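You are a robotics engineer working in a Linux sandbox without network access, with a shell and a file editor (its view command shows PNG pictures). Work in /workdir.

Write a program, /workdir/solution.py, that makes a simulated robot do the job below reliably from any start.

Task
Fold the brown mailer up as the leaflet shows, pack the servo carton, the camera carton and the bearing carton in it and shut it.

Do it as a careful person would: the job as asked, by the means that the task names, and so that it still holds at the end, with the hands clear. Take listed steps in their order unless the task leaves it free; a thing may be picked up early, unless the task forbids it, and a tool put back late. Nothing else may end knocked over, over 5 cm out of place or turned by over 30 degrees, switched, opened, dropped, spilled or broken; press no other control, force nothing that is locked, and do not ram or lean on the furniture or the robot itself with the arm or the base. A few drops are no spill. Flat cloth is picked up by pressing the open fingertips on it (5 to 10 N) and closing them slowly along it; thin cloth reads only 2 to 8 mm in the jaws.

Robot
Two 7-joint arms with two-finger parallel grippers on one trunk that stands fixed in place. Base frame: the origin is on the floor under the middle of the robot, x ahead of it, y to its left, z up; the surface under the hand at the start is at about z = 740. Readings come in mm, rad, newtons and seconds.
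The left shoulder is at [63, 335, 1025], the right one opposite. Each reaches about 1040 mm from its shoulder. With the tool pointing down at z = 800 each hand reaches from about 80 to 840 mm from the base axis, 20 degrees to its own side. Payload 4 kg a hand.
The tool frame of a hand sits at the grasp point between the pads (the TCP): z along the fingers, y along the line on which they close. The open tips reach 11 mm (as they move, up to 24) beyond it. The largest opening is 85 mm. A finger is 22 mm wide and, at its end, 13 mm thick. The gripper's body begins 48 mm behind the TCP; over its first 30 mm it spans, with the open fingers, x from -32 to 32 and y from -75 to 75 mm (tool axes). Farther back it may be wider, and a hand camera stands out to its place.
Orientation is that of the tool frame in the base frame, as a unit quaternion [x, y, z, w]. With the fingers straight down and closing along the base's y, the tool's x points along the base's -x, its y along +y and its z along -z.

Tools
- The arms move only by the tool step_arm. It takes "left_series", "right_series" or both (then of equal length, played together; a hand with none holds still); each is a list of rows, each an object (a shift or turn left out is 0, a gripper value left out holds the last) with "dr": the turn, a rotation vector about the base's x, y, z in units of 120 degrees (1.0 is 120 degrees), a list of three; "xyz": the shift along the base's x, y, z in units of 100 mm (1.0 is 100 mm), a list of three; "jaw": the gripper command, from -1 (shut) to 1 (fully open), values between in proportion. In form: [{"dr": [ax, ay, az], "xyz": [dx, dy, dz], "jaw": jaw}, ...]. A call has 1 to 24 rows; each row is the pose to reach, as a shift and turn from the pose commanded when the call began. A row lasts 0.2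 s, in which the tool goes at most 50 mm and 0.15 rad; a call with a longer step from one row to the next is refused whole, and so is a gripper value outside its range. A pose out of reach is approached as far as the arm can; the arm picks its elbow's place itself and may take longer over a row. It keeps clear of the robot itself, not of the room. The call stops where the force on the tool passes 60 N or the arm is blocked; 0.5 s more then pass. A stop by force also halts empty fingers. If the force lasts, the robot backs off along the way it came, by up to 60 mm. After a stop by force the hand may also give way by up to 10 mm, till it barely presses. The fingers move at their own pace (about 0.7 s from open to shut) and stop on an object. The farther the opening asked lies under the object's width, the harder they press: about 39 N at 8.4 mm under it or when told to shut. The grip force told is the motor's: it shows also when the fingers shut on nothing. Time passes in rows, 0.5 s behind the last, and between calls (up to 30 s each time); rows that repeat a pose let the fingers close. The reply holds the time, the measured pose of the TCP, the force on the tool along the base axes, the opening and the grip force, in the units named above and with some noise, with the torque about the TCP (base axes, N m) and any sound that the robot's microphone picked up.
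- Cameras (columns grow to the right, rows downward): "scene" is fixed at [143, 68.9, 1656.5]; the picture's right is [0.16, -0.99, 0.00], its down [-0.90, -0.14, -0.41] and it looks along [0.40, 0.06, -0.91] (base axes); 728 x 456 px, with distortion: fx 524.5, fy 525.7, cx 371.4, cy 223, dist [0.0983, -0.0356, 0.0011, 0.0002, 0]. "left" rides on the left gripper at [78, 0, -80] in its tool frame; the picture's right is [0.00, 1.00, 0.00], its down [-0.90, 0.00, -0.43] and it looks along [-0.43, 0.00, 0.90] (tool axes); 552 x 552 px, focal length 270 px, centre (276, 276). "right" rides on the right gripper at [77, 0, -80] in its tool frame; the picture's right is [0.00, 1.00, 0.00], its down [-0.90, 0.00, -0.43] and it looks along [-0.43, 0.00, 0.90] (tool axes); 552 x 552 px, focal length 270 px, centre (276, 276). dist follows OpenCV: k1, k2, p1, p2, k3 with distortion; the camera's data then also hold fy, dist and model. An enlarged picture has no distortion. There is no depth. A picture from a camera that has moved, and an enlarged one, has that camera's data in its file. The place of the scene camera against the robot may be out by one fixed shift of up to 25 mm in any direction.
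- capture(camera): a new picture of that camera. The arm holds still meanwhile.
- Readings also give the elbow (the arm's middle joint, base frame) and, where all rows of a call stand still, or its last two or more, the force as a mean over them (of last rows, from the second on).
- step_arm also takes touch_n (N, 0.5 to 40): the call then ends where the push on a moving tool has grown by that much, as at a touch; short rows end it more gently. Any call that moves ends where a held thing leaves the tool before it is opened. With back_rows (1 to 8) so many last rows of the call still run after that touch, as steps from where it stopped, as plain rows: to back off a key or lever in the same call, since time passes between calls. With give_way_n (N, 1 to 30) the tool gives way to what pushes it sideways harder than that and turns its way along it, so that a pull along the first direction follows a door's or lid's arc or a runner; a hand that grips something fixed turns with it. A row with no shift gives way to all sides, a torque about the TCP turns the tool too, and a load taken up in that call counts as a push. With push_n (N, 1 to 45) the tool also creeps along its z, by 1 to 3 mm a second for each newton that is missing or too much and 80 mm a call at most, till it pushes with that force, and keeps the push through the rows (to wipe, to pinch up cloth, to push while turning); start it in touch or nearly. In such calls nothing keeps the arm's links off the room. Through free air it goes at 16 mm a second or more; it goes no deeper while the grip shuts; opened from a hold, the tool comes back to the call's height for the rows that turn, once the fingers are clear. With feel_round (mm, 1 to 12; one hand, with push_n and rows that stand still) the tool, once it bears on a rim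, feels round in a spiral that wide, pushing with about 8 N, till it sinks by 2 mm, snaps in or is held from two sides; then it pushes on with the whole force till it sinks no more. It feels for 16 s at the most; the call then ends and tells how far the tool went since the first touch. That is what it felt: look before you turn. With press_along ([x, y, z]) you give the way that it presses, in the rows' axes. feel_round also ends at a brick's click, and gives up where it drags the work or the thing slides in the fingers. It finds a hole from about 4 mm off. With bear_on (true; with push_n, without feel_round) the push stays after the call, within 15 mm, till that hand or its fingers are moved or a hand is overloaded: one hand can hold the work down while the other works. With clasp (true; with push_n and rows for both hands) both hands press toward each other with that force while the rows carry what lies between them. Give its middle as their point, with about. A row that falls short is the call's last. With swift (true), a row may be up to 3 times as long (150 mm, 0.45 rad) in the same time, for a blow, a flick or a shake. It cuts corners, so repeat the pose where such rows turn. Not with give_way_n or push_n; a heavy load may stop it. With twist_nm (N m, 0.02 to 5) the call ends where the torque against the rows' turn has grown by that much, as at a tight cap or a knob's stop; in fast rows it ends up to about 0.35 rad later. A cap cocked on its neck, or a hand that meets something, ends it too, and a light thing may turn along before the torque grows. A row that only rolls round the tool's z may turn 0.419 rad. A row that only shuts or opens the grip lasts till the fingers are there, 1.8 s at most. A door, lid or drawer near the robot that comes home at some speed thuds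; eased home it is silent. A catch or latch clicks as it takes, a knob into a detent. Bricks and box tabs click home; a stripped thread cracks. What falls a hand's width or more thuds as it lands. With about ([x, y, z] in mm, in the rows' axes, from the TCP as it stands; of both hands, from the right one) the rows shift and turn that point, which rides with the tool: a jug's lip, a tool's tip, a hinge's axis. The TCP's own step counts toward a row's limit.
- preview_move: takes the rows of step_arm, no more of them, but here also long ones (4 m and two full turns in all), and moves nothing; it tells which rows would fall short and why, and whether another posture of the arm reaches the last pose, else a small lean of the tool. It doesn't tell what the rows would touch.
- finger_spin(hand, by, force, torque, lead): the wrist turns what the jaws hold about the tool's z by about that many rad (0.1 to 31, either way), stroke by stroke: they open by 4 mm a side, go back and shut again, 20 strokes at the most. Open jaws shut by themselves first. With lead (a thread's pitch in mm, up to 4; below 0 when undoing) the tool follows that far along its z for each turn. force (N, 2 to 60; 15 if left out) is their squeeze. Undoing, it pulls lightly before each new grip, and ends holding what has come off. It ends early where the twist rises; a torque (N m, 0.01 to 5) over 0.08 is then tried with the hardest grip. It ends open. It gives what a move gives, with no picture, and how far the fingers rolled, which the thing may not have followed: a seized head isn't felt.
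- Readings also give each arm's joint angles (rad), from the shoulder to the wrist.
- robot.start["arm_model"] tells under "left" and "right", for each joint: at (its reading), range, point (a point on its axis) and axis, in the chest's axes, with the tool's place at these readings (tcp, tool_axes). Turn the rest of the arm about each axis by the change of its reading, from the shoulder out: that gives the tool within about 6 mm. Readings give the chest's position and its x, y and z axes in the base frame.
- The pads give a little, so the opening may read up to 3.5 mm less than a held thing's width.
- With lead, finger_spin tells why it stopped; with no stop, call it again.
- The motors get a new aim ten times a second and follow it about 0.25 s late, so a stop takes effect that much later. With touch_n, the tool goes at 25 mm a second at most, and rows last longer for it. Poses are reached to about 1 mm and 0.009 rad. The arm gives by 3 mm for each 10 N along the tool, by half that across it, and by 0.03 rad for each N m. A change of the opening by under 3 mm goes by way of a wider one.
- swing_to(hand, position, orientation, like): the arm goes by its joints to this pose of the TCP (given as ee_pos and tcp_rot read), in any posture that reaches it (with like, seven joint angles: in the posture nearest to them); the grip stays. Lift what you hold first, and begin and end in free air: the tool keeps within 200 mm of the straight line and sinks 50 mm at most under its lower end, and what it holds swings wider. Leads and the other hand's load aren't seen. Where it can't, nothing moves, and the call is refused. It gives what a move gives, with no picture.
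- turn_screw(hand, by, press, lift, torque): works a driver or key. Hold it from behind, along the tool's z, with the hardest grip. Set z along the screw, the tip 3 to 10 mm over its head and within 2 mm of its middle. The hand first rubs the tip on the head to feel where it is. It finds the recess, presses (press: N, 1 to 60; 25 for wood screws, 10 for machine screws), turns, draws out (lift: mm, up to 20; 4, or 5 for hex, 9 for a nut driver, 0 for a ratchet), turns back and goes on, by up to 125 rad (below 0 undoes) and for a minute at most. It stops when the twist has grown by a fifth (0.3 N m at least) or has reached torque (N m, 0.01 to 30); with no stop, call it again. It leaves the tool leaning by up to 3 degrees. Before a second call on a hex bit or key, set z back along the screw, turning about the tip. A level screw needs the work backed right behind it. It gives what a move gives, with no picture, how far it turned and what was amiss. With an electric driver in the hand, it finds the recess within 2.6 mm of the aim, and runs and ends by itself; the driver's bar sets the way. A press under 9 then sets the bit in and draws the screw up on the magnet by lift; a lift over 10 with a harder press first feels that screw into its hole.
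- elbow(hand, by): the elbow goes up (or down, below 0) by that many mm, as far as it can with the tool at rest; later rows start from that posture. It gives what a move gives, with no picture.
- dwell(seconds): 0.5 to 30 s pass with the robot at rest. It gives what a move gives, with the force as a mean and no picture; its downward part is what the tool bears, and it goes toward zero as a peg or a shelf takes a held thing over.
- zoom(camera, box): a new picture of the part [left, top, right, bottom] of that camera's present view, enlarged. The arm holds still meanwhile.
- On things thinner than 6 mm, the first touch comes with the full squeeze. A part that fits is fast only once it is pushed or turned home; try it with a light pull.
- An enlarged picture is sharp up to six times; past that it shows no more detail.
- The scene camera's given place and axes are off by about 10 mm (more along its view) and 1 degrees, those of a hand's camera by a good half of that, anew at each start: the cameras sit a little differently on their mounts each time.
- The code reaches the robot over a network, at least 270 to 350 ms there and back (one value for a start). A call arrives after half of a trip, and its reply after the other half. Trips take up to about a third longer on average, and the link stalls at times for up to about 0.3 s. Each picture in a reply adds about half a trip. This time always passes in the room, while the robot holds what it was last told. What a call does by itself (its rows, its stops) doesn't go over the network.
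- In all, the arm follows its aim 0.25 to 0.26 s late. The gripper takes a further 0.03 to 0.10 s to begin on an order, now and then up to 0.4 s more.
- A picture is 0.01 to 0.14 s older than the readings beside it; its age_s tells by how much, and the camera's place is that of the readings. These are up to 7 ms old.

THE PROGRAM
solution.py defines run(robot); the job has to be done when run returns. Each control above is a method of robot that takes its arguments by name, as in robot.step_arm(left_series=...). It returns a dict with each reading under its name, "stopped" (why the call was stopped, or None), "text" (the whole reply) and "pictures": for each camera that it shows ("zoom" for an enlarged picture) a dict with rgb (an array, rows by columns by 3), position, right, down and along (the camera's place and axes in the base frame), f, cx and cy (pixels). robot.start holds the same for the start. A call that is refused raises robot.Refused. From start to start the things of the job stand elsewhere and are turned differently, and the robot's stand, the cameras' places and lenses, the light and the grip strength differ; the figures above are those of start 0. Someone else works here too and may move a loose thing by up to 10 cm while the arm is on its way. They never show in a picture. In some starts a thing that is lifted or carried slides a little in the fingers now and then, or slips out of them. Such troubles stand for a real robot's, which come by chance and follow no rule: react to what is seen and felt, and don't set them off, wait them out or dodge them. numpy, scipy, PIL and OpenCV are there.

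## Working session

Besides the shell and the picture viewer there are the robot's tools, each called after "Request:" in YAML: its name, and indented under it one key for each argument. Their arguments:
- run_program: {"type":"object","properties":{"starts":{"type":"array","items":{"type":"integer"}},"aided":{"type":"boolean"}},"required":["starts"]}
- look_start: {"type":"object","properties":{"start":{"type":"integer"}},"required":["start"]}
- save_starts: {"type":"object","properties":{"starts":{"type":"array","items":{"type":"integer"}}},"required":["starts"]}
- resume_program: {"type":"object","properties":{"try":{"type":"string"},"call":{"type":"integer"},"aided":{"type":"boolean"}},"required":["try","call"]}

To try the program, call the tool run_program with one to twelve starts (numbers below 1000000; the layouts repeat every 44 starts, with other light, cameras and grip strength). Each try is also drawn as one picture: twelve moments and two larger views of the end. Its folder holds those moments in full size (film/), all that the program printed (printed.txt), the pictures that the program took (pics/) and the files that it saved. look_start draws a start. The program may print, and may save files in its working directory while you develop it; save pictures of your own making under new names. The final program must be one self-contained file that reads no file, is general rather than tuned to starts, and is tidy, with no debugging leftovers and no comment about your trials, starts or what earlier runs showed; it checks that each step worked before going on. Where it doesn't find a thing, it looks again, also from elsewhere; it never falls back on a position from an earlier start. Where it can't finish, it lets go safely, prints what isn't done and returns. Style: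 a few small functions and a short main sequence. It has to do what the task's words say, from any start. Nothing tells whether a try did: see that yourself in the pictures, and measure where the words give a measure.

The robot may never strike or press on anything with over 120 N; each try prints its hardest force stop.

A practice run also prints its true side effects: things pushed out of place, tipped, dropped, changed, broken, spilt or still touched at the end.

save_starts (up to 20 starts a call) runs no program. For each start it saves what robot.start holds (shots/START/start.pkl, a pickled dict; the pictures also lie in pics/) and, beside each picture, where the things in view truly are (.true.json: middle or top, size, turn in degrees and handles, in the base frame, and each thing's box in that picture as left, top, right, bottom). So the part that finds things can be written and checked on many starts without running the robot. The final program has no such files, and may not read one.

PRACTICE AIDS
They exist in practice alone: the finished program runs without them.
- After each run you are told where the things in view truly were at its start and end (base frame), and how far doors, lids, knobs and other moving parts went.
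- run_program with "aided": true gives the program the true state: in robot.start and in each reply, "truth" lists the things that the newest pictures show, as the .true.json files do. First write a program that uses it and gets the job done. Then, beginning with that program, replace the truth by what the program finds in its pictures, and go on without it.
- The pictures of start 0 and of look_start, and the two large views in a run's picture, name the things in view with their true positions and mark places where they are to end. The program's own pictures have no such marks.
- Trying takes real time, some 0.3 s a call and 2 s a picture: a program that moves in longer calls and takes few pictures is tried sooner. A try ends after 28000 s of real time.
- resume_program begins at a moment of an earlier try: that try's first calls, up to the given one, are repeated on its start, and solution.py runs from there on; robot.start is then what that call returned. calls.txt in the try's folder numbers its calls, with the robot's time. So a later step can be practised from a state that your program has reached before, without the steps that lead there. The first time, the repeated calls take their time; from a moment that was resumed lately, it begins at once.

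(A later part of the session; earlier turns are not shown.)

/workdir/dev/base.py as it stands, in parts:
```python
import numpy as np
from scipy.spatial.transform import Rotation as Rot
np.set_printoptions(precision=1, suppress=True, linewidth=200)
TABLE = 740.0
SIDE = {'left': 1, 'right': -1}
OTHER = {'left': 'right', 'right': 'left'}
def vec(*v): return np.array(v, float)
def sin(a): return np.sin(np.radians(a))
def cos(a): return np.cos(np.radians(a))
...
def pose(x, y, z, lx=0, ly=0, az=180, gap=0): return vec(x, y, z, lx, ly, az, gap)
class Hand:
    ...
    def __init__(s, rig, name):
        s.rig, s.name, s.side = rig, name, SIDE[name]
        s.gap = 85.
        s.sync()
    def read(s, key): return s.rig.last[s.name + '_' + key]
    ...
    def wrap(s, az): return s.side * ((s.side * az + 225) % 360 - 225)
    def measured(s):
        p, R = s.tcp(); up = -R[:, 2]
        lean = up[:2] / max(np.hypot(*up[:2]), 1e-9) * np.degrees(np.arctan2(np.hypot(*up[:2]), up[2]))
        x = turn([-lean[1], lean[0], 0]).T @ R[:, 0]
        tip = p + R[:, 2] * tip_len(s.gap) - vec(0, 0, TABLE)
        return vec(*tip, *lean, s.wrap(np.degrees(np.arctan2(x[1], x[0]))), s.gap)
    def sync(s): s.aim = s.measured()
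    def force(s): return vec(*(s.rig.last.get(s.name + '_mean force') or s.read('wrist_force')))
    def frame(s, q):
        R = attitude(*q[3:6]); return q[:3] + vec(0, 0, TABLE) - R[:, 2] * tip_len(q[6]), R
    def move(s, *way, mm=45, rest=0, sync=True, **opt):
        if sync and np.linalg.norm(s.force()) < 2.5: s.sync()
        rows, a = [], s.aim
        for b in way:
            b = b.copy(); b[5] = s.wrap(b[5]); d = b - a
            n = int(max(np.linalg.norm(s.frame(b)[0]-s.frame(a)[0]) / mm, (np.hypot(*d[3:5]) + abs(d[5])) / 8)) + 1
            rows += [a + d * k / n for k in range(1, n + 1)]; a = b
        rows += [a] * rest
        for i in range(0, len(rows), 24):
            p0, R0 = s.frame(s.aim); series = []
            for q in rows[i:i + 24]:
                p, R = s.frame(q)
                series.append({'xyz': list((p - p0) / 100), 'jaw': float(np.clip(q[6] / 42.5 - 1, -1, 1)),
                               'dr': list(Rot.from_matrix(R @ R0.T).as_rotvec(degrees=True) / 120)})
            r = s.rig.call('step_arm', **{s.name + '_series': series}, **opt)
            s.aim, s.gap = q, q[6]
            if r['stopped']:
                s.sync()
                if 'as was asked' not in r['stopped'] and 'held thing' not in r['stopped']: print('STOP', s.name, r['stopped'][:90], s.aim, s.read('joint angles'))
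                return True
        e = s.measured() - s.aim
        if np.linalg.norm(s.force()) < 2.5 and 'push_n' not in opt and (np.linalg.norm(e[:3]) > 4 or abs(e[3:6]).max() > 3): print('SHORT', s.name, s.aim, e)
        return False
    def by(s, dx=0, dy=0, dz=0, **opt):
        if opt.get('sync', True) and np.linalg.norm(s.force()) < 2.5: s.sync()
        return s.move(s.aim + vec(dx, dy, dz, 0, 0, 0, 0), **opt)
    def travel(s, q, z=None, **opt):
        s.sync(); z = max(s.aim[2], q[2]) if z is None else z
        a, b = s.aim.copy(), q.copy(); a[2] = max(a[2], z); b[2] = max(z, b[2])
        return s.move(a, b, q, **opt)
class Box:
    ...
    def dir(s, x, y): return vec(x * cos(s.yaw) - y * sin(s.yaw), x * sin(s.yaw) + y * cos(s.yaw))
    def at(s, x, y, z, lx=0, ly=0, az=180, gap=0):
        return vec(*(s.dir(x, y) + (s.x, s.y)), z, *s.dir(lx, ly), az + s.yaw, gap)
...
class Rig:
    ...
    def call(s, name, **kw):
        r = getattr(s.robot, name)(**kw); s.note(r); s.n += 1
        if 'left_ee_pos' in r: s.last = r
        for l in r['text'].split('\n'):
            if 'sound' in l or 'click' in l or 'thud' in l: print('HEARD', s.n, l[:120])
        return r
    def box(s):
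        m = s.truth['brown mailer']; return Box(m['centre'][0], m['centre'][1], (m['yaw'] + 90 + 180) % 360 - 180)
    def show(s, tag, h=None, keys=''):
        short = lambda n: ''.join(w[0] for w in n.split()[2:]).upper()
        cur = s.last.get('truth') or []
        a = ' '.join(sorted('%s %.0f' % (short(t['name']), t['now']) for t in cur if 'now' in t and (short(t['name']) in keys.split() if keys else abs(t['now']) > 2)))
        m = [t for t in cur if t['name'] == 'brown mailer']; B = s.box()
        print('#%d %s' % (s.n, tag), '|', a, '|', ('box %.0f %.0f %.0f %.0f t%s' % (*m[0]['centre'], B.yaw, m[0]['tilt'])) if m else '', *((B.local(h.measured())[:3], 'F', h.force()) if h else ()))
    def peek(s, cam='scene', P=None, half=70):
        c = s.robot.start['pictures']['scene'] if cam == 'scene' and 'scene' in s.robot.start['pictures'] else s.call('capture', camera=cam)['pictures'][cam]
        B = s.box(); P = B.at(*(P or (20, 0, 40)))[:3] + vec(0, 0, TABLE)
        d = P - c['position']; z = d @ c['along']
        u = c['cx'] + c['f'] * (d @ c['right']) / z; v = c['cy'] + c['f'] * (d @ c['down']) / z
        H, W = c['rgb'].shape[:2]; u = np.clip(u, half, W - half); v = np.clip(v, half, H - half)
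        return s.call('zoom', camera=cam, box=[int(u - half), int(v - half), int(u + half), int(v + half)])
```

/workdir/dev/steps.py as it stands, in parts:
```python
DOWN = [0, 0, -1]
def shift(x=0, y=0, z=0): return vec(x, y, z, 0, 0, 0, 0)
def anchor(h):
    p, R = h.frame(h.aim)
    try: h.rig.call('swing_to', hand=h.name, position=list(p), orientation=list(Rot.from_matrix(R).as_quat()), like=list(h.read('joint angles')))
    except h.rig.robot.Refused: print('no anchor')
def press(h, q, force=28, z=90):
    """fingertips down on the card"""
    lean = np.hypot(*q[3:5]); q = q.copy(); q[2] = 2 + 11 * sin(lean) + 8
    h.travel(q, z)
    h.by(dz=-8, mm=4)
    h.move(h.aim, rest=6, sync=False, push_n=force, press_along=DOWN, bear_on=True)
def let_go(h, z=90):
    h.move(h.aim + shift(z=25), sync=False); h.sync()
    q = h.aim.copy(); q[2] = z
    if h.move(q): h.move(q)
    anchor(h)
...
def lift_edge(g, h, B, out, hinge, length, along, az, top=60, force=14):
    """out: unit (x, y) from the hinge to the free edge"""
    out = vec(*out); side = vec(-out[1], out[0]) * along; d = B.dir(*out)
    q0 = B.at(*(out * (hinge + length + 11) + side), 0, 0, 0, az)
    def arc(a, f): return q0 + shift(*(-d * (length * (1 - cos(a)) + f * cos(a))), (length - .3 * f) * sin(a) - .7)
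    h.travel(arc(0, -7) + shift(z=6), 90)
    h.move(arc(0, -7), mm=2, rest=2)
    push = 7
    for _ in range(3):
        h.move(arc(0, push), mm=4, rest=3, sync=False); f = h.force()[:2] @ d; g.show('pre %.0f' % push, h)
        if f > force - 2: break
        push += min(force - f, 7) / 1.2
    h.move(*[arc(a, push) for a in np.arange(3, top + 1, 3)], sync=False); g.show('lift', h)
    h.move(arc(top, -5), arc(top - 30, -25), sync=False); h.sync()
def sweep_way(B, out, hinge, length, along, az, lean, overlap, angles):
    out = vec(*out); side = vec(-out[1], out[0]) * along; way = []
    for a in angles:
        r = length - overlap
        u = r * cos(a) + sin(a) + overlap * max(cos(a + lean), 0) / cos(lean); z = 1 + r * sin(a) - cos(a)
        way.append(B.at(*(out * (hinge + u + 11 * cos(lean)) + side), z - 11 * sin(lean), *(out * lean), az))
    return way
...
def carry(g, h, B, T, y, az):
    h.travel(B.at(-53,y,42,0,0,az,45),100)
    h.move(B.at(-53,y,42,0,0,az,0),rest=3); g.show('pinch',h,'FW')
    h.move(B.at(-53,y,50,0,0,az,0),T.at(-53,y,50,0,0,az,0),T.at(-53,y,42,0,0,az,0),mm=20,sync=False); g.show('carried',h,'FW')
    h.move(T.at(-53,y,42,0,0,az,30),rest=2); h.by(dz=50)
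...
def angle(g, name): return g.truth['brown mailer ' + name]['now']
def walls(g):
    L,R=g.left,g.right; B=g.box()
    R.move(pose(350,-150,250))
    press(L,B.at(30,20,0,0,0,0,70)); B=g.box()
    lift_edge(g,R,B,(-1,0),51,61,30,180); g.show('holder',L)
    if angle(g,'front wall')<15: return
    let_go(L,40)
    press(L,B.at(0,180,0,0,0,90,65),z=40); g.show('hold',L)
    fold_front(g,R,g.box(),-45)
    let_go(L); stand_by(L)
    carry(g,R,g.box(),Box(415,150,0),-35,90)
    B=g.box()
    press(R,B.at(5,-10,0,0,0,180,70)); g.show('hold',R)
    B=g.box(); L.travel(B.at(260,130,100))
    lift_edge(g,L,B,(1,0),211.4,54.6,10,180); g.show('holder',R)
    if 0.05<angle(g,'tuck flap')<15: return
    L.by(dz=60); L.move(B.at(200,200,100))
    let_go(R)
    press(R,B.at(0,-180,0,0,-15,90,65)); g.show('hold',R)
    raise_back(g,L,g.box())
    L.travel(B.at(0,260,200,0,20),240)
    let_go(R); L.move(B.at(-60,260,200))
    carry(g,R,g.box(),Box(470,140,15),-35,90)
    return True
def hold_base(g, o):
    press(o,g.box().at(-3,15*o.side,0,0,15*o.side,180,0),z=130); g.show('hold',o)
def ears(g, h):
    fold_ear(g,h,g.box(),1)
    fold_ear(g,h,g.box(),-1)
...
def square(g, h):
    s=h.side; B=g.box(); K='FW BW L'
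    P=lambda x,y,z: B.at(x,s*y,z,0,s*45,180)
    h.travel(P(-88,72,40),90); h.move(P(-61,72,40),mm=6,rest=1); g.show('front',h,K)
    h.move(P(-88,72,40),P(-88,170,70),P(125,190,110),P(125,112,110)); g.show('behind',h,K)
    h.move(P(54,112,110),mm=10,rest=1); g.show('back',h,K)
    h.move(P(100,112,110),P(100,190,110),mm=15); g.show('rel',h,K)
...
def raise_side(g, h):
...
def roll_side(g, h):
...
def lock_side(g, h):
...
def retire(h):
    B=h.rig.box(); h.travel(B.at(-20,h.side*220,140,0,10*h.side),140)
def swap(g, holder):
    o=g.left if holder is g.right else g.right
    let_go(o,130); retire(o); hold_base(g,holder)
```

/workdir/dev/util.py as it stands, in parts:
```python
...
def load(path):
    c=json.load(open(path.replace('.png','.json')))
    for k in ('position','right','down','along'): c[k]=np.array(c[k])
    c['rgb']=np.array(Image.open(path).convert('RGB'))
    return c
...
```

```bash
cd /workdir; python3 - <<'E'
b=open('dev/base.py').read()
b=b.replace("TABLE = 740.0","""TABLE = 740.0
say = print
def print(*a):
    with open('log.txt', 'a') as f: say(*a, file=f)""")
open('dev/base.py','w').write(b)
s=open('dev/steps.py').read()
s=s.replace("def press(h, q, force=28, z=90):","def press(h, q, force=28, z=90, level=None):")
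s=s.replace("q[2] = 2 + 11 * sin(lean) + 8","q[2] = (2 + 11 * sin(lean) if level is None else level) + 8")
s=s.replace("    h.move(h.aim + shift(z=25), sync=False); h.sync()\n","    h.sync(); h.move(h.aim + shift(z=45), sync=False, mm=50) if 0 else None\n    up = h.aim + shift(z=25); h.rig.call('step_arm', **{h.name + '_series': [{'xyz': [0, 0, .4]}]}); h.sync()\n")
s=s.replace("    h.sync(); h.move(h.aim + shift(z=45), sync=False, mm=50) if 0 else None\n    up = h.aim + shift(z=25); ","    ")
s+='''LK='BW FW L TF LLW RLW'
def hold_ridge(g, h):
    s=h.side; B=g.box()
    h.move(B.at(-20,s*220,140,0,s*18,90*s,30))
    press(h,B.at(-15,s*93,0,0,s*18,90*s,30),force=20,z=100,level=61); g.show('ridge',h,LK)
def crease(g, h, tip, hinge, lean, dwell):
    """tip(x, v, lean, gap): the pose with the rear pad's edge at x, v beyond the flap's crease"""
    def guard(a, more=0):
        lam=min(a,lean); gap=4+25*sin(a-lam)
        return tip(hinge[0]-29*sin(a)+cos(a)+more/2, 29*cos(a)+sin(a), lam, gap+more)
    def push(a):
        x=np.interp(a,[40,70,100,130],hinge[1:]); pad=x-36*sin(a)+np.interp(a,[75,100,130],[11.3,0,-3])
        gap=np.interp(a,[20,60],[0,1])*(hinge[-1]+np.interp(a,[100,140],[12,1])-pad)
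        return tip(pad+gap, 36*cos(a)+sin(a), 0, gap)
    h.travel(tip(hinge[-1]+42,85,0,70)); h.move(tip(hinge[-1]+42,29,0,70),rest=1)
    h.move(guard(0),rest=2,sync=False); g.show('fork',h,LK)
    h.move(*[guard(a) for a in np.linspace(0,lean+68,23)[1:]],rest=1,sync=False); g.show('guard',h,LK)
    rest=(lean+68)/2
    h.move(*[guard(a) for a in np.linspace(lean+68,rest,7)],guard(rest,40),rest=1,sync=False)
    h.move(tip(hinge[0]+10,75,0,45),tip(hinge[-1]+25,70,0,0),sync=False); g.show('free',h,LK)
    for a0,a1 in ((0,70),(70,135),(135,180)):
        h.move(*[push(a) for a in np.linspace(a0,a1,16)],rest=1,sync=False); g.show('push %d'%a1,h,LK)
    h.move(tip(hinge[-1]-1,-35,0,0),rest=1,sync=False)
    if dwell: g.call('dwell',seconds=dwell)
    g.show('shut %.1f'%h.read('opening'),h,LK)
    h.move(*[push(a) for a in np.linspace(165,85,10)],tip(hinge[-1]+20,70,0,50),sync=False); g.show('rest',h,LK)
def fold_tuck(g, h):
    B=g.box(); s=h.side
    tip=lambda x,v,lam,gap: B.at(x-gap/2*cos(lam),s*20,161+v-gap/2*sin(lam),-lam,0,-90*s,gap)
    crease(g,h,tip,(58,62,48,56,62),25,30)
def fold_wing(g, h):
    B=g.box(); s=h.side
    tip=lambda x,v,lam,gap: B.at(x-gap/2,s*(83.2+v),105,0,s*60,-90*s,gap)
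    h.travel(B.at(20,s*200,200,0,s*30,-90*s,0))
    crease(g,h,tip,(56,59,51,55,58),0,0)
def shut(g, h):
    B=g.box(); s=h.side
    def straddle(phi, tau):
        lam=np.interp(phi,[30,96],[10,35]); x=np.interp(phi,[80,96],[53,57])
        corner=vec(x-99.7*cos(phi),61.6+99.7*sin(phi)); lid=vec(cos(phi),-sin(phi)); tuck=vec(-cos(phi-tau),sin(phi-tau))
        axis=vec(sin(lam),-cos(lam)); r=30*(tuck@axis)/(lid@axis)
        rear=corner+r*lid+vec(sin(phi),cos(phi)); front=corner+30*tuck+vec(sin(phi-tau),cos(phi-tau))
        mid=(rear+front)/2
        return B.at(mid[0],s*15,mid[1],-lam,0,-90*s,np.linalg.norm(rear-front))
    q=straddle(96,100); q[6]=70
    h.travel(q+shift(*B.dir(-20,0),50),230); h.move(q); g.show('over',h,LK)
    for a,b in ((96,70),(70,45),(45,34),(34,24)):
        h.move(*[straddle(p,np.interp(p,[38,70],[113,100])) for p in np.linspace(a,b,10)],rest=1,sync=False); g.show('phi %d'%b,h,LK)
    g.peek(h.name,(-50,0,60),120)
    def down(phi): return B.at(52-60*cos(phi)-30,s*15,63+60*sin(phi),0,0,-90*s,60)
    h.move(*[down(p) for p in np.linspace(24,0,9)],rest=1,sync=False); g.show('down',h,LK)
    h.by(dz=-4,mm=2,rest=2,sync=False); g.show('press',h,LK)
    h.by(dz=70,mm=8); g.show('rel',h,LK)
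'''
open('dev/steps.py','w').write(s)
E
cat > dev/e8.py <<'E'
def run(robot):
    g=Rig(robot); L,R=g.left,g.right
    g.call('capture',camera='scene'); g.show('begin')
    hold_ridge(g,L); fold_tuck(g,R); g.peek('scene',(40,0,120),80); fold_wing(g,R); retire(R)
    let_go(L,130); retire(L); hold_ridge(g,R); fold_wing(g,L); g.peek('scene',(40,0,120),80)
    shut(g,L); retire(L); let_go(R,130); retire(R); g.call('capture',camera='scene'); g.show('end'); g.peek()
E
dev/mk e8; grep -n "def let_go" -A5 dev/steps.py
```

```text
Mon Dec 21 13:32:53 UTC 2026
13:def let_go(h, z=90):
14-    h.rig.call('step_arm', **{h.name + '_series': [{'xyz': [0, 0, .4]}]}); h.sync()
15-    q = h.aim.copy(); q[2] = z
16-    if h.move(q): h.move(q)
17-    anchor(h)
18-def stand_by(h, z=150):
```

Request:
resume_program:
  try: "040_start21"
  call: 191
  aided: true

```text
start 21: the program ran to its end; ended at 774 s after 77 calls; force stops 2, the hardest at 60 N; side effects: none; picture: runs/041_start21/film.png
truly, at the start (base frame, mm): brown mailer middle [456.0, 126.0, 741.0], turned -92.0 degrees; servo carton middle [515.0, -161.0, 750.0], turned 57.0 degrees; brown mailer inside top [460.0, 126.0, 742.0], turned -92.0 degrees; camera carton middle [593.0, -195.0, 748.0], turned -164.0 degrees; bearing carton middle [414.0, -190.0, 748.0], turned 55.0 degrees; brown mailer left back ear middle [539.0, 230.0, 741.0], turned to 0.0 degrees (shut 90.0, open 0.0); brown mailer back wall middle [538.0, 124.0, 741.0], turned to -0.0 degrees (shut 90.0, open 0.0); brown mailer left outer wall middle [459.0, 244.0, 741.0], turned to -0.0 degrees (shut 90.0, open 0.0); brown mailer left wall top middle [460.0, 277.0, 741.0], turned to -0.0 degrees (shut 90.0, open 0.0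); brown mailer left lid wing middle [621.0, 221.0, 741.0], turned to 0.0 degrees (shut 90.0, open 0.0); brown mailer lid middle [618.0, 122.0, 741.0], turned to -0.0 degrees (shut 90.0, open 0.0); blue plug middle [578.0, -385.0, 745.0], turned -90.0 degrees; brown mailer left inner wall middle [461.0, 309.0, 741.0], turned to -0.0 degrees (shut 90.0, open 0.0); brown mailer left front ear middle [379.0, 235.0, 741.0], turned to -0.0 degrees (shut 90.0, open 0.0); blue lead middle [471.0, -415.0, 742.0]; brown mailer front wall middle [375.0, 128.0, 741.0], turned to 0.0 degrees (shut 90.0, open 0.0)
truly, at the end (base frame, mm): brown mailer middle [479.0, 140.0, 741.0], turned -74.0 degrees; servo carton middle [570.0, -126.0, 750.0], turned 56.0 degrees; brown mailer inside top [483.0, 141.0, 743.0], turned -74.0 degrees; camera carton middle [593.0, -195.0, 748.0], turned -164.0 degrees; bearing carton middle [414.0, -190.0, 748.0], turned 55.0 degrees; brown mailer left inner wall middle [448.0, 249.0, 801.0], turned to 72.6 degrees (shut 90.0, open 0.0); brown mailer right wall top middle [515.0, 11.0, 783.0], turned to 36.5 degrees (shut 90.0, open 0.0); brown mailer left wall top middle [442.0, 271.0, 780.0], turned to 33.8 degrees (shut 90.0, open 0.0); brown mailer right inner wall middle [508.0, 34.0, 801.0], turned to 73.2 degrees (shut 90.0, open 0.0); pin cap middle [395.0, 418.0, 752.0], turned 90.0 degrees; pin cap middle [460.0, 418.0, 752.0], turned 90.0 degrees; brown mailer left outer wall middle [449.0, 247.0, 759.0], turned to 36.6 degrees (shut 90.0, open 0.0); brown mailer right outer wall middle [508.0, 33.0, 761.0], turned to 40.1 degrees (shut 90.0, open 0.0); brown mailer left front ear middle [425.0, 216.0, 771.0], turned to 80.2 degrees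 (shut 90.0, open 0.0); brown mailer right front ear middle [472.0, 51.0, 771.0], turned to 91.6 degrees (shut 90.0, open 0.0); claw link middle [395.0, 495.0, 757.0], turned -90.0 degrees
truly, parts that move: brown mailer left back ear turns from 90 (shut) to 0 (open) degrees: 0 at the start, 0 to 1 on the way, 0.8 at the end; brown mailer back wall turns from 90 (shut) to 0 (open) degrees: -0 at the start, -0.1 to 0.1 on the way, 0 at the end; brown mailer left outer wall turns from 90 (shut) to 0 (open) degrees: -0 at the start, -0.1 to 90.6 on the way, 36.6 at the end; brown mailer left wall top turns from 90 (shut) to 0 (open) degrees: -0 at the start, -3 to 63 on the way, 33.8 at the end; brown mailer left lid wing turns from 90 (shut) to 0 (open) degrees: 0 at the start, 0 to 0.6 on the way, 0.6 at the end; brown mailer lid turns from 90 (shut) to 0 (open) degrees: -0 at the start, -0.2 to 0.5 on the way, -0 at the end; brown mailer left inner wall turns from 90 (shut) to 0 (open) degrees: -0 at the start, -0 to 125.6 on the way, 72.6 at the end; brown mailer left front ear turns from 90 (shut) to 0 (open) degrees: -0 at the start, -14 to 126.6 on the way, 80.2 at the end
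```

```bash
cd /workdir; cat > dev/lg <<'E'
#!/bin/bash
d=$(ls -d /workdir/runs/* | tail -${2:-1} | head -1); f=$(find $d -name log.txt); cut -c1-170 $f | grep -E "${1:-.}"
E
chmod +x dev/lg; dev/lg
```

```text
#1 begin | LFE 76 LIW 73 LOW 43 LWT 34 RFE 90 RIW 73 ROW 51 RWT 37 | box 474 140 741 15 t0
#6 ridge | BW 0 FW 81 | box 474 140 741 15 t0 [-13.5  93.7  61.7] F [-2.5  1.2 17.4]
#9 fork | BW -0 FW 83 LLW 1 | box 475 140 741 15 t0 [ 55.5 -19.8 191.8] F [-0.2  0.2 -0.4]
#10 guard | BW -0 FW 84 | box 475 139 741 15 t0 [ 15.9 -19.3 155.3] F [0.4 0.  0.4]
SHORT right [563.2 143.2 231.    0.    0.  105.    0. ] [-12.8  -4.    0.9   0.1  -0.1  -0.1   0. ]
#12 free | BW -0 FW 85 LLW 1 | box 475 139 741 15 t0 [ 72.9 -19.3 231.9] F [0.4 0.  0.3]
SHORT right [527.2 133.6 174.3   0.    0.  105.   48.5] [-13.3  -4.5   1.8  -0.2  -0.   -0.1   0. ]
#13 push 70 | BW 0 FW 86 LLW 1 | box 476 139 741 15 t0 [ 34.1 -19.5 176.1] F [ 0.6 -0.6 -0.3]
SHORT right [526.5 133.4 136.3   0.    0.  105.   30.8] [-13.7  -4.    1.6  -0.2   0.1  -0.1   0. ]
#14 push 135 | BW -0 FW 87 | box 476 139 741 15 t0 [ 33.  -18.8 137.8] F [-0.1  0.  -0.2]
SHORT right [538.1 136.5 125.    0.    0.  105.    4. ] [-13.6  -4.3   1.1   0.2   0.   -0.    0. ]
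#15 push 180 | BW -0 FW 87 | box 476 139 741 15 t0 [ 45.1 -19.1 126.1] F [ 0.6  0.3 -0.4]
SHORT right [538.1 136.5 126.    0.    0.  105.    0. ] [-13.9  -4.1   1.2   0.2   0.   -0.    0. ]
#17 shut 0.0 | BW -0 FW 88 | box 477 137 741 15 t0 [ 44.4 -16.7 127.6] F [ 0. -0.  0.]
SHORT right [534.2 135.4 231.    0.    0.  105.   50. ] [-13.5  -4.4   1.3   0.1  -0.1  -0.    0. ]
#18 rest | BW -0 FW 88 LLW 1 | box 477 137 741 15 t0 [ 40.7 -17.1 232.3] F [ 0.4 -0.3 -0.2]
#24 fork | FW 88 | box 478 136 741 15 t0 [  54.7 -111.1  105.1] F [-0.2 -0.  -0.1]
#25 guard | FW 85 | box 479 132 741 16 t0 [ 14.6 -90.7 105.7] F [-0.7 -0.3  0.3]
#27 free | BW 0 FW 84 | box 479 131 741 16 t0 [  82.3 -149.1  106.1] F [-0.5 -1.1  0.5]
#28 push 70 | FW 84 | box 479 131 741 16 t0 [ 48.4 -91.4 106. ] F [-0.5 -0.5  0.3]
#29 push 135 | FW 84 | box 479 131 741 16 t0 [ 44.4 -52.9 106. ] F [ 0.5 -0.3  0.1]
#30 push 180 | FW 84 | box 479 131 741 16 t0 [ 56.7 -41.6 105.8] F [-0.3  0.   1.1]
#31 shut 0.2 | FW 84 | box 479 131 741 16 t0 [ 57.2 -42.9 105.8] F [ 0.  -0.2 -0.4]
#32 rest | FW 84 | box 479 131 741 16 t0 [  50.5 -148.5  106.2] F [1.2 0.4 0.7]
#43 ridge | BW 0 FW 82 | box 480 133 742 17 t0 [-15.  -95.8  60.1] F [-1.6 -4.6 17.1]
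#47 fork | FW 84 | box 480 134 741 16 t0 [ 53.3 112.7 106.3] F [-0.3  0.2  0. ]
#48 guard | FW 85 | box 480 135 741 16 t0 [ 13.4  94.5 105.6] F [-1.1  0.  -0.6]
#50 free | FW 86 | box 480 135 741 16 t0 [ 79.7 154.3 106.5] F [-0.3  0.1 -1.2]
#51 push 70 | FW 86 | box 480 135 742 16 t0 [ 46.7  95.3 106.4] F [-0.4 -0.3  0. ]
#52 push 135 | FW 87 | box 480 136 741 16 t0 [ 43.2  57.  106. ] F [ 0.5  0.1 -0.3]
#53 push 180 | FW 87 | box 480 136 741 16 t0 [ 55.4  45.5 106.4] F [ 0.   0.  -0.2]
#54 shut 0.0 | FW 87 | box 480 136 741 16 t0 [ 55.6  46.9 105.8] F [-0.3 -0.8  1.2]
#55 rest | FW 87 | box 480 137 741 16 t0 [ 49.5 150.6 105.3] F [ 0.7 -0.2 -0.3]
#59 over | BW 0 FW 87 RLW 1 | box 480 137 741 16 t0 [ 54.   15.2 170.2] F [0.2 0.1 0.3]
#60 phi 70 | BW -0 FW 87 | box 480 138 741 16 t0 [  5.9  13.5 147.2] F [-0.5  0.4 -0.6]
#61 phi 45 | BW -0 FW 87 | box 480 138 741 16 t0 [-15.3  14.3 109.6] F [0.  0.5 0.2]
#62 phi 34 | BW -0 FW 87 | box 480 138 741 16 t0 [-17.4  14.6  92.8] F [ 0.3 -0.2 -0.3]
#63 phi 24 | BW -0 FW 88 | box 480 138 741 16 t0 [-15.7  13.6  77.5] F [-0.5 -0.3  0.2]
#66 down | BW -0 FW 88 | box 480 139 741 16 t0 [-39.   12.9  62.5] F [-0.6 -0.9 -0.9]
#67 press | BW -0 FW 88 | box 480 139 741 16 t0 [-38.8  13.3  59. ] F [-0.1  0.5  0.1]
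#68 rel | BW -0 FW 88 | box 480 139 741 16 t0 [-38.8  13.3 129.1] F [ 0.5  0.3 -0.6]
#75 end | LFE 80 LIW 73 LOW 37 LWT 34 RFE 92 RIW 73 ROW 40 RWT 36 | box 479 140 741 16 t0
```

```bash
cd /workdir; python3 - <<'E'
import glob,json
zs=set()
for f in glob.glob('shots/*/pics/*scene.true.json'):
    for t in json.load(open(f)) if isinstance(json.load(open(f)),list) else json.load(open(f)).get('things',[]):
        if t['name']=='brown mailer': zs.add(t['centre'][2])
print(zs)
b=open('dev/base.py').read()
b=b.replace("abs(e[3:6]).max() > 3): print('SHORT', s.name, s.aim, e)","abs(e[3:6]).max() > 3): print('SHORT', s.name, s.aim, e); s.sync()")
open('dev/base.py','w').write(b)
s=open('dev/steps.py').read()
i=s.index("    def arc(a, f)"); j=s.index("def sweep_way")
s=s[:i]+'''    def arc(a, f): return q0 + shift(*(-d * (length * (1 - cos(a)) + f * cos(a))), (length - .3 * f) * sin(a) - sink * cos(2 * a).clip(0))
    sink = 1.5
    h.travel(arc(0, -7) + shift(z=7), 90)
    h.move(arc(0, -7), mm=2, rest=2); g.show('down', h, 'none')
    push = 5
    for _ in range(5):
        h.move(arc(0, push), mm=4, rest=3, sync=False); f = h.force()[:2] @ d; fz = h.force()[2]; g.show('pre %.0f %.1f' % (push, sink), h, 'none')
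        if f > force - 2 and fz > 1.5: break
        push += np.clip(force - f, 0, 7) / 1.2
        sink += np.clip(4 - fz, 0, 3) / 2
    h.move(*[arc(a, push) for a in np.arange(3, top + 1, 3)], sync=False); g.show('lift', h)
    h.move(arc(top, -5), arc(top - 30, -25), sync=False); h.sync()
'''+s[j:]
s=s.replace("press(R,B.at(0,-180,0,0,-15,90,65))","press(R,B.at(0,-190,0,0,-25,90,65))")
s=s.replace("carry(g,R,g.box(),Box(470,140,15),-35,90)","carry(g,R,g.box(),Box(465,145,12),-35,90)")
open('dev/steps.py','w').write(s)
E
cat > dev/e7.py <<'E'
def run(robot):
    g=Rig(robot); L,R=g.left,g.right
    if not walls(g): return
    hold_base(g,R); ears(g,L); retire(L)
    swap(g,L); ears(g,R); square(g,R); raise_side(g,R); retire(R)
    swap(g,R); raise_side(g,L); roll_side(g,L); lock_side(g,L); retire(L)
    swap(g,L); roll_side(g,R); lock_side(g,R); retire(R)
    let_go(L,130); retire(L); g.call('capture',camera='scene'); g.show('FOLDED')
    hold_ridge(g,R); fold_tuck(g,L); g.peek('scene',(40,0,120),80); fold_wing(g,L); retire(L)
    let_go(R,130); retire(R); hold_ridge(g,L); fold_wing(g,R); g.peek('scene',(40,0,120),80)
    shut(g,R); retire(R); let_go(L,130); retire(L); g.call('capture',camera='scene'); g.show('end'); g.peek()
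E
dev/mk e7
```

```text
{741.0}
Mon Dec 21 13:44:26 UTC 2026
```

Request:
run_program:
  starts: [21]
  aided: true

```text
start 21: the program ran to its end; ended at 36 s after 14 calls; force stops 1, the hardest at 60 N; side effects: spares mailer is still touched; picture: runs/042_start21/film.png
truly, at the start (base frame, mm): brown mailer middle [456.0, 126.0, 741.0], turned -92.0 degrees; servo carton middle [515.0, -161.0, 750.0], turned 57.0 degrees; brown mailer inside top [460.0, 126.0, 742.0], turned -92.0 degrees; camera carton middle [593.0, -195.0, 748.0], turned -164.0 degrees; bearing carton middle [414.0, -190.0, 748.0], turned 55.0 degrees; brown mailer left back ear middle [539.0, 230.0, 741.0], turned to 0.0 degrees (shut 90.0, open 0.0); brown mailer back wall middle [538.0, 124.0, 741.0], turned to -0.0 degrees (shut 90.0, open 0.0); brown mailer left outer wall middle [459.0, 244.0, 741.0], turned to -0.0 degrees (shut 90.0, open 0.0); brown mailer left wall top middle [460.0, 277.0, 741.0], turned to -0.0 degrees (shut 90.0, open 0.0); brown mailer left lid wing middle [621.0, 221.0, 741.0], turned to 0.0 degrees (shut 90.0, open 0.0); brown mailer lid middle [618.0, 122.0, 741.0], turned to -0.0 degrees (shut 90.0, open 0.0); blue plug middle [578.0, -385.0, 745.0], turned -90.0 degrees; brown mailer left inner wall middle [461.0, 309.0, 741.0], turned to -0.0 degrees (shut 90.0, open 0.0); brown mailer left front ear middle [379.0, 235.0, 741.0], turned to -0.0 degrees (shut 90.0, open 0.0); blue lead middle [471.0, -415.0, 742.0]; brown mailer front wall middle [375.0, 128.0, 741.0], turned to 0.0 degrees (shut 90.0, open 0.0)
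truly, at the end (base frame, mm): brown mailer middle [484.0, 127.0, 741.0], turned -88.0 degrees; servo carton middle [515.0, -161.0, 750.0], turned 57.0 degrees; brown mailer inside top [488.0, 127.0, 742.0], turned -88.0 degrees; camera carton middle [593.0, -195.0, 748.0], turned -164.0 degrees; brown mailer back wall middle [565.0, 130.0, 741.0], turned to -0.0 degrees (shut 90.0, open 0.0); brown mailer front wall middle [403.0, 124.0, 741.0], turned to 0.0 degrees (shut 90.0, open 0.0); brown mailer left outer wall middle [479.0, 244.0, 741.0], turned to 0.0 degrees (shut 90.0, open 0.0); brown mailer left back ear middle [560.0, 236.0, 741.0], turned to 0.2 degrees (shut 90.0, open 0.0); brown mailer left front ear middle [400.0, 230.0, 741.0], turned to 0.0 degrees (shut 90.0, open 0.0); brown mailer left wall top middle [478.0, 277.0, 741.0], turned to -0.0 degrees (shut 90.0, open 0.0); brown mailer right outer wall middle [488.0, 10.0, 741.0], turned to 0.0 degrees (shut 90.0, open 0.0); brown mailer right front ear middle [408.0, 17.0, 741.0], turned to 0.1 degrees (shut 90.0, open 0.0); brown mailer right back ear middle [568.0, 23.0, 741.0], turned to 0.1 degrees (shut 90.0, open 0.0); brown mailer lid middle [645.0, 133.0, 741.0], turned to 0.0 degrees (shut 90.0, open 0.0); brown mailer left inner wall middle [477.0, 310.0, 741.0], turned to -0.0 degrees (shut 90.0, open 0.0); brown mailer right wall top middle [489.0, -23.0, 741.0], turned to -0.0 degrees (shut 90.0, open 0.0)
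truly, parts that move: brown mailer left back ear turns from 90 (shut) to 0 (open) degrees: 0 at the start, 0 to 0.2 on the way, 0.2 at the end; brown mailer back wall turns from 90 (shut) to 0 (open) degrees: -0 at the start, -0 to 0.1 on the way, -0 at the end; brown mailer left outer wall turns from 90 (shut) to 0 (open) degrees: -0 at the start, -0 to 0.3 on the way, 0 at the end; brown mailer left wall top turns from 90 (shut) to 0 (open) degrees: -0 at the start, -0 to -0 on the way, -0 at the end; brown mailer left lid wing turns from 90 (shut) to 0 (open) degrees: 0 at the start, 0 to 0 on the way, 0 at the end; brown mailer lid turns from 90 (shut) to 0 (open) degrees: -0 at the start, -0.1 to -0 on the way, 0 at the end; brown mailer left inner wall turns from 90 (shut) to 0 (open) degrees: -0 at the start, -0 to -0 on the way, -0 at the end; brown mailer left front ear turns from 90 (shut) to 0 (open) degrees: -0 at the start, -0 to -0 on the way, 0 at the end
```

```bash
cd /workdir; dev/lg "down|pre |lift |STOP|SHORT|HEARD"; dev/lg | sed -n '/FOLDED/,$p' | grep -v SHORT
```

```text
#7 down |  | box 456 126 741 -2 t0 [-129.6  -29.5   -0.2] F [ 0.1 -0.3  4.1]
#8 pre 5 1.5 |  | box 457 126 741 -2 t0 [-123.1  -28.9   -0.2] F [-5.5 -0.7  6.4]
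STOP right stopped in row 4 (left hand): the force on the tool passed its limit at 60 N (the readings [336.3 100.4   0.    0.8  -0.  178.1   0. ] [0.583, 0.965, -0.716, 1
#9 pre 11 1.5 |  | box 460 125 741 -1 t0 [-123.3  -26.8    0. ] F [-9.9 -1.1  8.2]
#10 pre 14 1.5 |  | box 467 126 741 -1 t0 [-122.5  -27.2    0. ] F [-2.8 -1.   4.4]
#11 pre 20 1.5 |  | box 473 126 741 0 t0 [-122.8  -24.8   -0.2] F [-2.9 -0.2  4.6]
#12 pre 26 1.5 |  | box 478 127 741 1 t0 [-123.   -24.1   -0.2] F [-3.  -0.3  2.9]
#13 lift |  | box 484 127 741 2 t0 [-108.5  -24.    44.3] F [-0.2  1.1 -0.6]
```

```bash
cd /workdir; cat > dev/e9.py <<'E'
def run(robot):
    g=Rig(robot); L,R=g.left,g.right; B=g.box()
    R.move(pose(350,-150,250))
    def st(tag): print(tag,'L',vec(*L.read('ee_pos')),vec(*L.read('wrist_force')),L.read('moment'),L.read('opening'),L.read('grip_force'),'R',vec(*R.read('ee_pos')),vec(*R.read('wrist_force')),g.box().x)
    for gap,force in ((70,28),(0,28),(70,20)):
        B=g.box()
        press(L,B.at(30,20,0,0,0,0,gap),force=force,z=40); st('pressed %d %d'%(gap,force))
        for i in range(2): g.call('dwell',seconds=1); st('dw')
        B=g.box()
        R.travel(B.at(-130,-30,6),40); R.move(B.at(-130,-30,-1.5),mm=2); st('down')
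        for push in (4,7,10,13,16,10,4,-7):
            if R.move(B.at(-123+push,-30,-1.5),mm=4,rest=2,sync=False): print(g.last['text'][:900]); break
            st('push %d'%push)
        R.by(dz=30,sync=False); let_go(L,30)
E
dev/mk e9
```

```text
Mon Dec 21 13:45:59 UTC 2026
```

Request:
run_program:
  starts: [21]
  aided: true

```text
start 21: the program ran to its end; ended at 100 s after 59 calls; force stops 0; side effects: none; picture: runs/043_start21/film.png
truly, at the start (base frame, mm): brown mailer middle [456.0, 126.0, 741.0], turned -92.0 degrees; servo carton middle [515.0, -161.0, 750.0], turned 57.0 degrees; brown mailer inside top [460.0, 126.0, 742.0], turned -92.0 degrees; camera carton middle [593.0, -195.0, 748.0], turned -164.0 degrees; bearing carton middle [414.0, -190.0, 748.0], turned 55.0 degrees; brown mailer left back ear middle [539.0, 230.0, 741.0], turned to 0.0 degrees (shut 90.0, open 0.0); brown mailer back wall middle [538.0, 124.0, 741.0], turned to -0.0 degrees (shut 90.0, open 0.0); brown mailer left outer wall middle [459.0, 244.0, 741.0], turned to -0.0 degrees (shut 90.0, open 0.0); brown mailer left wall top middle [460.0, 277.0, 741.0], turned to -0.0 degrees (shut 90.0, open 0.0); brown mailer left lid wing middle [621.0, 221.0, 741.0], turned to 0.0 degrees (shut 90.0, open 0.0); brown mailer lid middle [618.0, 122.0, 741.0], turned to -0.0 degrees (shut 90.0, open 0.0); blue plug middle [578.0, -385.0, 745.0], turned -90.0 degrees; brown mailer left inner wall middle [461.0, 309.0, 741.0], turned to -0.0 degrees (shut 90.0, open 0.0); brown mailer left front ear middle [379.0, 235.0, 741.0], turned to -0.0 degrees (shut 90.0, open 0.0); blue lead middle [471.0, -415.0, 742.0]; brown mailer front wall middle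 [375.0, 128.0, 741.0], turned to 0.0 degrees (shut 90.0, open 0.0)
truly, at the end (base frame, mm): brown mailer middle [470.0, 125.0, 741.0], turned -89.0 degrees; servo carton middle [515.0, -161.0, 750.0], turned 57.0 degrees; brown mailer inside top [474.0, 125.0, 742.0], turned -89.0 degrees; camera carton middle [593.0, -195.0, 748.0], turned -164.0 degrees; brown mailer back wall middle [552.0, 126.0, 741.0], turned to 0.1 degrees (shut 90.0, open 0.0); brown mailer front wall middle [389.0, 123.0, 741.0], turned to 0.5 degrees (shut 90.0, open 0.0); brown mailer right front ear middle [392.0, 17.0, 741.0], turned to 0.0 degrees (shut 90.0, open 0.0); brown mailer left outer wall middle [468.0, 242.0, 741.0], turned to 0.0 degrees (shut 90.0, open 0.0); brown mailer left back ear middle [549.0, 232.0, 741.0], turned to 0.1 degrees (shut 90.0, open 0.0); brown mailer left wall top middle [468.0, 275.0, 741.0], turned to -0.0 degrees (shut 90.0, open 0.0); brown mailer left front ear middle [389.0, 230.0, 742.0], turned to 0.2 degrees (shut 90.0, open 0.0); brown mailer right back ear middle [552.0, 19.0, 741.0], turned to 0.4 degrees (shut 90.0, open 0.0); brown mailer lid middle [632.0, 127.0, 741.0], turned to -0.1 degrees (shut 90.0, open 0.0); brown mailer right outer wall middle [472.0, 7.0, 741.0], turned to 0.2 degrees (shut 90.0, open 0.0); brown mailer left lid wing middle [631.0, 227.0, 741.0], turned to 0.0 degrees (shut 90.0, open 0.0); brown mailer left inner wall middle [467.0, 307.0, 741.0], turned to -0.0 degrees (shut 90.0, open 0.0)
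truly, parts that move: brown mailer left back ear turns from 90 (shut) to 0 (open) degrees: 0 at the start, 0 to 0.1 on the way, 0.1 at the end; brown mailer back wall turns from 90 (shut) to 0 (open) degrees: -0 at the start, -0 to 0.1 on the way, 0.1 at the end; brown mailer left outer wall turns from 90 (shut) to 0 (open) degrees: -0 at the start, -0 to 0.1 on the way, 0 at the end; brown mailer left wall top turns from 90 (shut) to 0 (open) degrees: -0 at the start, -0 to -0 on the way, -0 at the end; brown mailer left lid wing turns from 90 (shut) to 0 (open) degrees: 0 at the start, 0 to 0 on the way, 0 at the end; brown mailer lid turns from 90 (shut) to 0 (open) degrees: -0 at the start, -0.1 to -0 on the way, -0.1 at the end; brown mailer left inner wall turns from 90 (shut) to 0 (open) degrees: -0 at the start, -0 to -0 on the way, -0 at the end; brown mailer left front ear turns from 90 (shut) to 0 (open) degrees: -0 at the start, -0 to 0.2 on the way, 0.2 at the end
```

```bash
cd /workdir; cat $(find runs/043* -name log.txt) | cut -c1-700
```

```text
pressed 70 28 L [486.2 143.9 757.3] [-7.8  0.8 28.3] [0.16, 0.13, 0.04] 72.4 11.7 R [ 349.8 -150.8 1013.8] [ 0.2 -0.1  0.1] 456.0
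dw L [486.3 143.7 757.2] [-6.2  1.3 28. ] [0.21, 0.12, 0.0] 72.4 11.7 R [ 349.9 -150.8 1013.8] [ 0.  -0.1  0.9] 456.0
dw L [486.3 143.6 757.3] [-5.6  2.  27.4] [0.22, 0.07, 0.03] 72.4 11.9 R [ 349.9 -150.8 1013.8] [-0.9 -0.2 -1.1] 456.0
down L [486.5 143.6 757.3] [-6.5  1.9 27.5] [0.24, 0.13, 0.02] 72.4 11.5 R [325.7 100.9 763.9] [-1.1 -1.   3.3] 456.0
push 4 L [486.6 143.6 757.3] [-5.5  2.3 27.5] [0.22, 0.08, 0.02] 72.4 11.5 R [333.  101.7 763.9] [-3.9  0.1  4.5] 456.0
push 7 L [486.7 143.6 757.3] [-6.5  2.3 27.7] [0.27, 0.13, 0.01] 72.4 12.2 R [333.2 101.6 763.9] [-7.   0.   5.7] 457.0
push 10 L [488.3 143.6 757.4] [-3.9  2.  27.2] [0.25, 0.11, 0.01] 72.4 11.0 R [334.9 101.6 764. ] [-10.1  -1.    7.2] 458.0
push 13 L [489.7 144.  757.1] [-2.3  2.2 27.5] [0.25, 0.11, 0.06] 72.4 11.6 R [336.8 101.4 764. ] [-12.   -2.1   5.4] 460.0
push 16 L [491.4 144.4 757.4] [ 2.   2.2 25.6] [0.3, 0.06, 0.04] 72.4 10.9 R [338.9 101.4 763.9] [-11.9  -2.6   7.4] 462.0
push 10 L [491.5 144.4 757.4] [ 1.4  2.3 26.5] [0.29, 0.04, 0.04] 72.4 11.2 R [338.7 101.4 763.8] [-5.  -0.8  5.6] 462.0
push 4 L [491.5 144.4 757.3] [ 0.1  2.1 26.5] [0.29, 0.08, 0.0] 72.4 11.1 R [338.4 101.3 763.8] [2.1 0.1 4.8] 462.0
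push -7 L [491.5 144.4 757.3] [ 1.3  1.9 26.4] [0.28, 0.09, 0.05] 72.4 11.4 R [327.4 101.2 763.9] [1.8 0.  5. ] 462.0
pressed 0 28 L [491.1 145.6 765.9] [-7.2  4.  27.9] [0.07, 0.2, 0.02] 0.3 22.5 R [324.4 101.3 791.6] [ 0.7 -0.8  0.3] 461.0
dw L [491.2 145.6 765.9] [-7.1  3.7 27.5] [0.12, 0.22, 0.0] 0.3 23.3 R [324.4 101.3 791.6] [ 0.  -0.7 -0.3] 461.0
dw L [491.3 145.5 765.9] [-7.3  4.  27.9] [0.1, 0.19, -0.02] 0.3 23.4 R [324.4 101.3 791.6] [-0.9  0.8 -0.7] 461.0
down L [491.4 145.5 765.9] [-6.7  2.6 27.8] [0.08, 0.18, -0.02] 0.3 23.2 R [330.5  97.7 764. ] [-0.1 -0.2  4.6] 461.0
push 4 L [491.6 145.4 765.9] [-6.3  2.7 27.8] [0.08, 0.21, -0.01] 0.3 23.7 R [338.8  98.2 763.8] [-4.6  0.2  6.5] 462.0
push 7 L [491.6 145.4 765.9] [-6.7  3.2 28.5] [0.08, 0.19, -0.02] 0.3 23.4 R [339.   98.3 763.8] [-7.9 -0.7  8.3] 462.0
push 10 L [492.4 145.4 765.9] [-4.8  3.1 26.6] [0.05, 0.21, 0.05] 0.3 23.0 R [340.1  98.1 763.9] [-11.2  -1.6   7.9] 463.0
push 13 L [494.3 145.2 766. ] [-3.1  3.6 28.2] [0.09, 0.2, 0.03] 0.3 23.0 R [342.5  98.  764.1] [-11.   -1.8   8. ] 465.0
push 16 L [495.2 144.9 765.7] [-1.   2.7 26.6] [0.06, 0.18, -0.01] 0.3 23.2 R [343.3  97.9 764.1] [-14.9  -2.5   9.8] 466.0
push 10 L [495.3 144.9 765.7] [-1.2  2.1 28.4] [0.07, 0.2, 0.03] 0.3 23.1 R [343.1  97.9 764. ] [-6.3 -0.6  7. ] 466.0
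push 4 L [495.3 144.9 765.7] [-2.5  3.1 27. ] [0.06, 0.14, 0.01] 0.3 22.7 R [342.9  97.9 764. ] [1.1 0.7 4.7] 466.0
push -7 L [495.3 144.8 765.7] [-1.7  3.  27.2] [0.05, 0.19, 0.0] 0.3 22.8 R [333.2  97.4 764.1] [3. 0. 6.] 466.0
pressed 70 20 L [495.7 144.3 760.3] [-4.8  2.4 25.8] [0.08, 0.11, 0.05] 63.3 8.7 R [330.2  96.4 791.5] [ 0.2 -0.3  0.2] 466.0
dw L [495.9 144.  756.9] [-4.2  0.1 20.3] [0.02, 0.09, -0.01] 72.1 7.7 R [330.2  96.5 791.5] [ 0.  -0.1 -0.3] 466.0
dw L [495.9 144.1 756.9] [-3.7  0.5 20.6] [0.05, 0.08, 0.02] 72.1 8.1 R [330.2  96.4 791.5] [-0.3  0.3 -0.2] 466.0
down L [496.  144.1 756.9] [-3.4  0.3 21. ] [0.01, 0.03, 0.01] 72.1 7.8 R [336.1  93.5 764. ] [0.6 0.6 1.3] 466.0
push 4 L [496.1 144.1 756.9] [-2.6  0.2 20.7] [0.08, 0.08, 0.02] 72.1 8.0 R [343.1  94.6 763.8] [-5.9  0.1  2.9] 466.0
push 7 L [496.5 143.9 757. ] [-2.5  0.7 19. ] [0.02, 0.07, 0.0] 72.1 7.1 R [343.6  94.5 763.8] [-9.5  0.1  6.7] 466.0
push 10 L [498.  144.  756.6] [-0.8  2.  19.7] [0.12, 0.05, 0.07] 72.7 8.2 R [346.5  94.1 763.9] [-9.7 -1.6  7. ] 469.0
push 13 L [498.3 144.2 756.6] [ 0.8  2.3 19.6] [0.09, 0.06, 0.05] 72.7 8.5 R [346.9  94.  764. ] [-12.9  -2.6   7.3] 469.0
push 16 L [499.8 144.8 756.6] [ 2.5  0.1 18.7] [0.15, 0.01, 0.01] 72.7 7.1 R [350.   94.3 764. ] [-13.9  -2.1   8.1] 472.0
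push 10 L [499.9 144.8 756.6] [ 2.1  1.7 19.2] [0.19, 0.04, -0.05] 72.7 7.7 R [349.8  94.2 763.9] [-5.3 -0.2  5.3] 472.0
push 4 L [499.9 144.8 756.6] [ 2.8  2.5 19.5] [0.14, -0.01, 0.0] 72.7 8.2 R [349.2  93.9 764. ] [2.9 0.5 4.8] 472.0
push -7 L [499.8 144.8 756.6] [ 2.5  1.8 18.8] [0.18, -0.01, -0.01] 72.7 7.6 R [338.6  93.  763.8] [3.9 0.2 3.9] 472.0
```

```bash
cd /workdir; python3 - <<'E'
b=open('dev/base.py').read()
i=b.index("    def move(s, *way"); j=b.index("    def by(s")
b=b[:i]+'''    def rows(s, way, mm):
        rows, a = [], s.aim
        for b in way:
            b = b.copy(); b[5] = s.wrap(b[5]); d = b - a
            n = int(max(np.linalg.norm(s.frame(b)[0]-s.frame(a)[0]) / mm, (np.hypot(*d[3:5]) + abs(d[5])) / 8)) + 1
            rows += [a + d * k / n for k in range(1, n + 1)]; a = b
        return rows
    def play(s, rows, **opt):
        p0, R0 = s.frame(s.aim); series = []
        for q in rows:
            p, R = s.frame(q)
            series.append({'xyz': list((p - p0) / 100), 'jaw': float(np.clip(q[6] / 42.5 - 1, -1, 1)),
                           'dr': list(Rot.from_matrix(R @ R0.T).as_rotvec(degrees=True) / 120)})
        why = s.rig.call('step_arm', **{s.name + '_series': series}, **opt)['stopped']
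        s.aim, s.gap = rows[-1], rows[-1][6]
        return why
    def bear(s, force):
        s.play([s.aim] * 6, push_n=force, press_along=[0, 0, -1], bear_on=True); s.bearing = force
    def move(s, *way, mm=45, rest=0, sync=True, **opt):
        s.bearing = 0
        if sync and np.linalg.norm(s.force()) < 2.5: s.sync()
        rows = s.rows(way, mm); rows += rows[-1:] * rest; other = getattr(s.rig, OTHER[s.name]); tries = 0
        while rows:
            chunk, rows = rows[:24], rows[24:]
            why = s.play(chunk, **opt)
            if not why: continue
            s.sync()
            if 'as was asked' in why: return True
            if 'held thing' not in why: print('STOP', s.name, why[:90], s.aim, other.measured(), other.force())
            tries += 1
            if tries > 3 or ('held thing' not in why and other.name not in why): return True
            if other.bearing and other.force()[2] < .6 * other.bearing: other.sync(); other.bear(other.bearing)
            rows = s.rows(chunk[int(re.search(r'row (\\d+)', why).group(1)) - 1:] + rows, 45)
        e = s.measured() - s.aim
        if np.linalg.norm(s.force()) < 2.5 and (np.linalg.norm(e[:3]) > 4 or abs(e[3:6]).max() > 3): print('SHORT', s.name, s.aim, e); s.sync()
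        return False
'''+b[j:]
b=b.replace("import numpy as np","import re\nimport numpy as np").replace("s.gap = 85.\n","s.gap, s.bearing = 85., 0\n")
open('dev/base.py','w').write(b)
s=open('dev/steps.py').read()
s=s.replace("    h.move(h.aim, rest=6, sync=False, push_n=force, press_along=DOWN, bear_on=True)","    h.bear(force)")
s=s.replace("def press(h, q, force=28,","def press(h, q, force=24,")
s=s.replace("def let_go(h, z=90):\n","def let_go(h, z=90):\n    h.bearing = 0\n")
s=s.replace("    lift_edge(g,R,B,(-1,0),51,61,30,180); g.show('holder',L)\n    if angle(g,'front wall')<15: return","    for _ in range(3):\n        lift_edge(g,R,g.box(),(-1,0),51,61,30,180); g.show('holder',L)\n        if angle(g,'front wall')>15: break\n    else: return")
s=s.replace("    anchor(h)\ndef stand_by","def stand_by")
open('dev/steps.py','w').write(s)
E
dev/mk e7
```

```text
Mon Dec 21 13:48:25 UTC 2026
```

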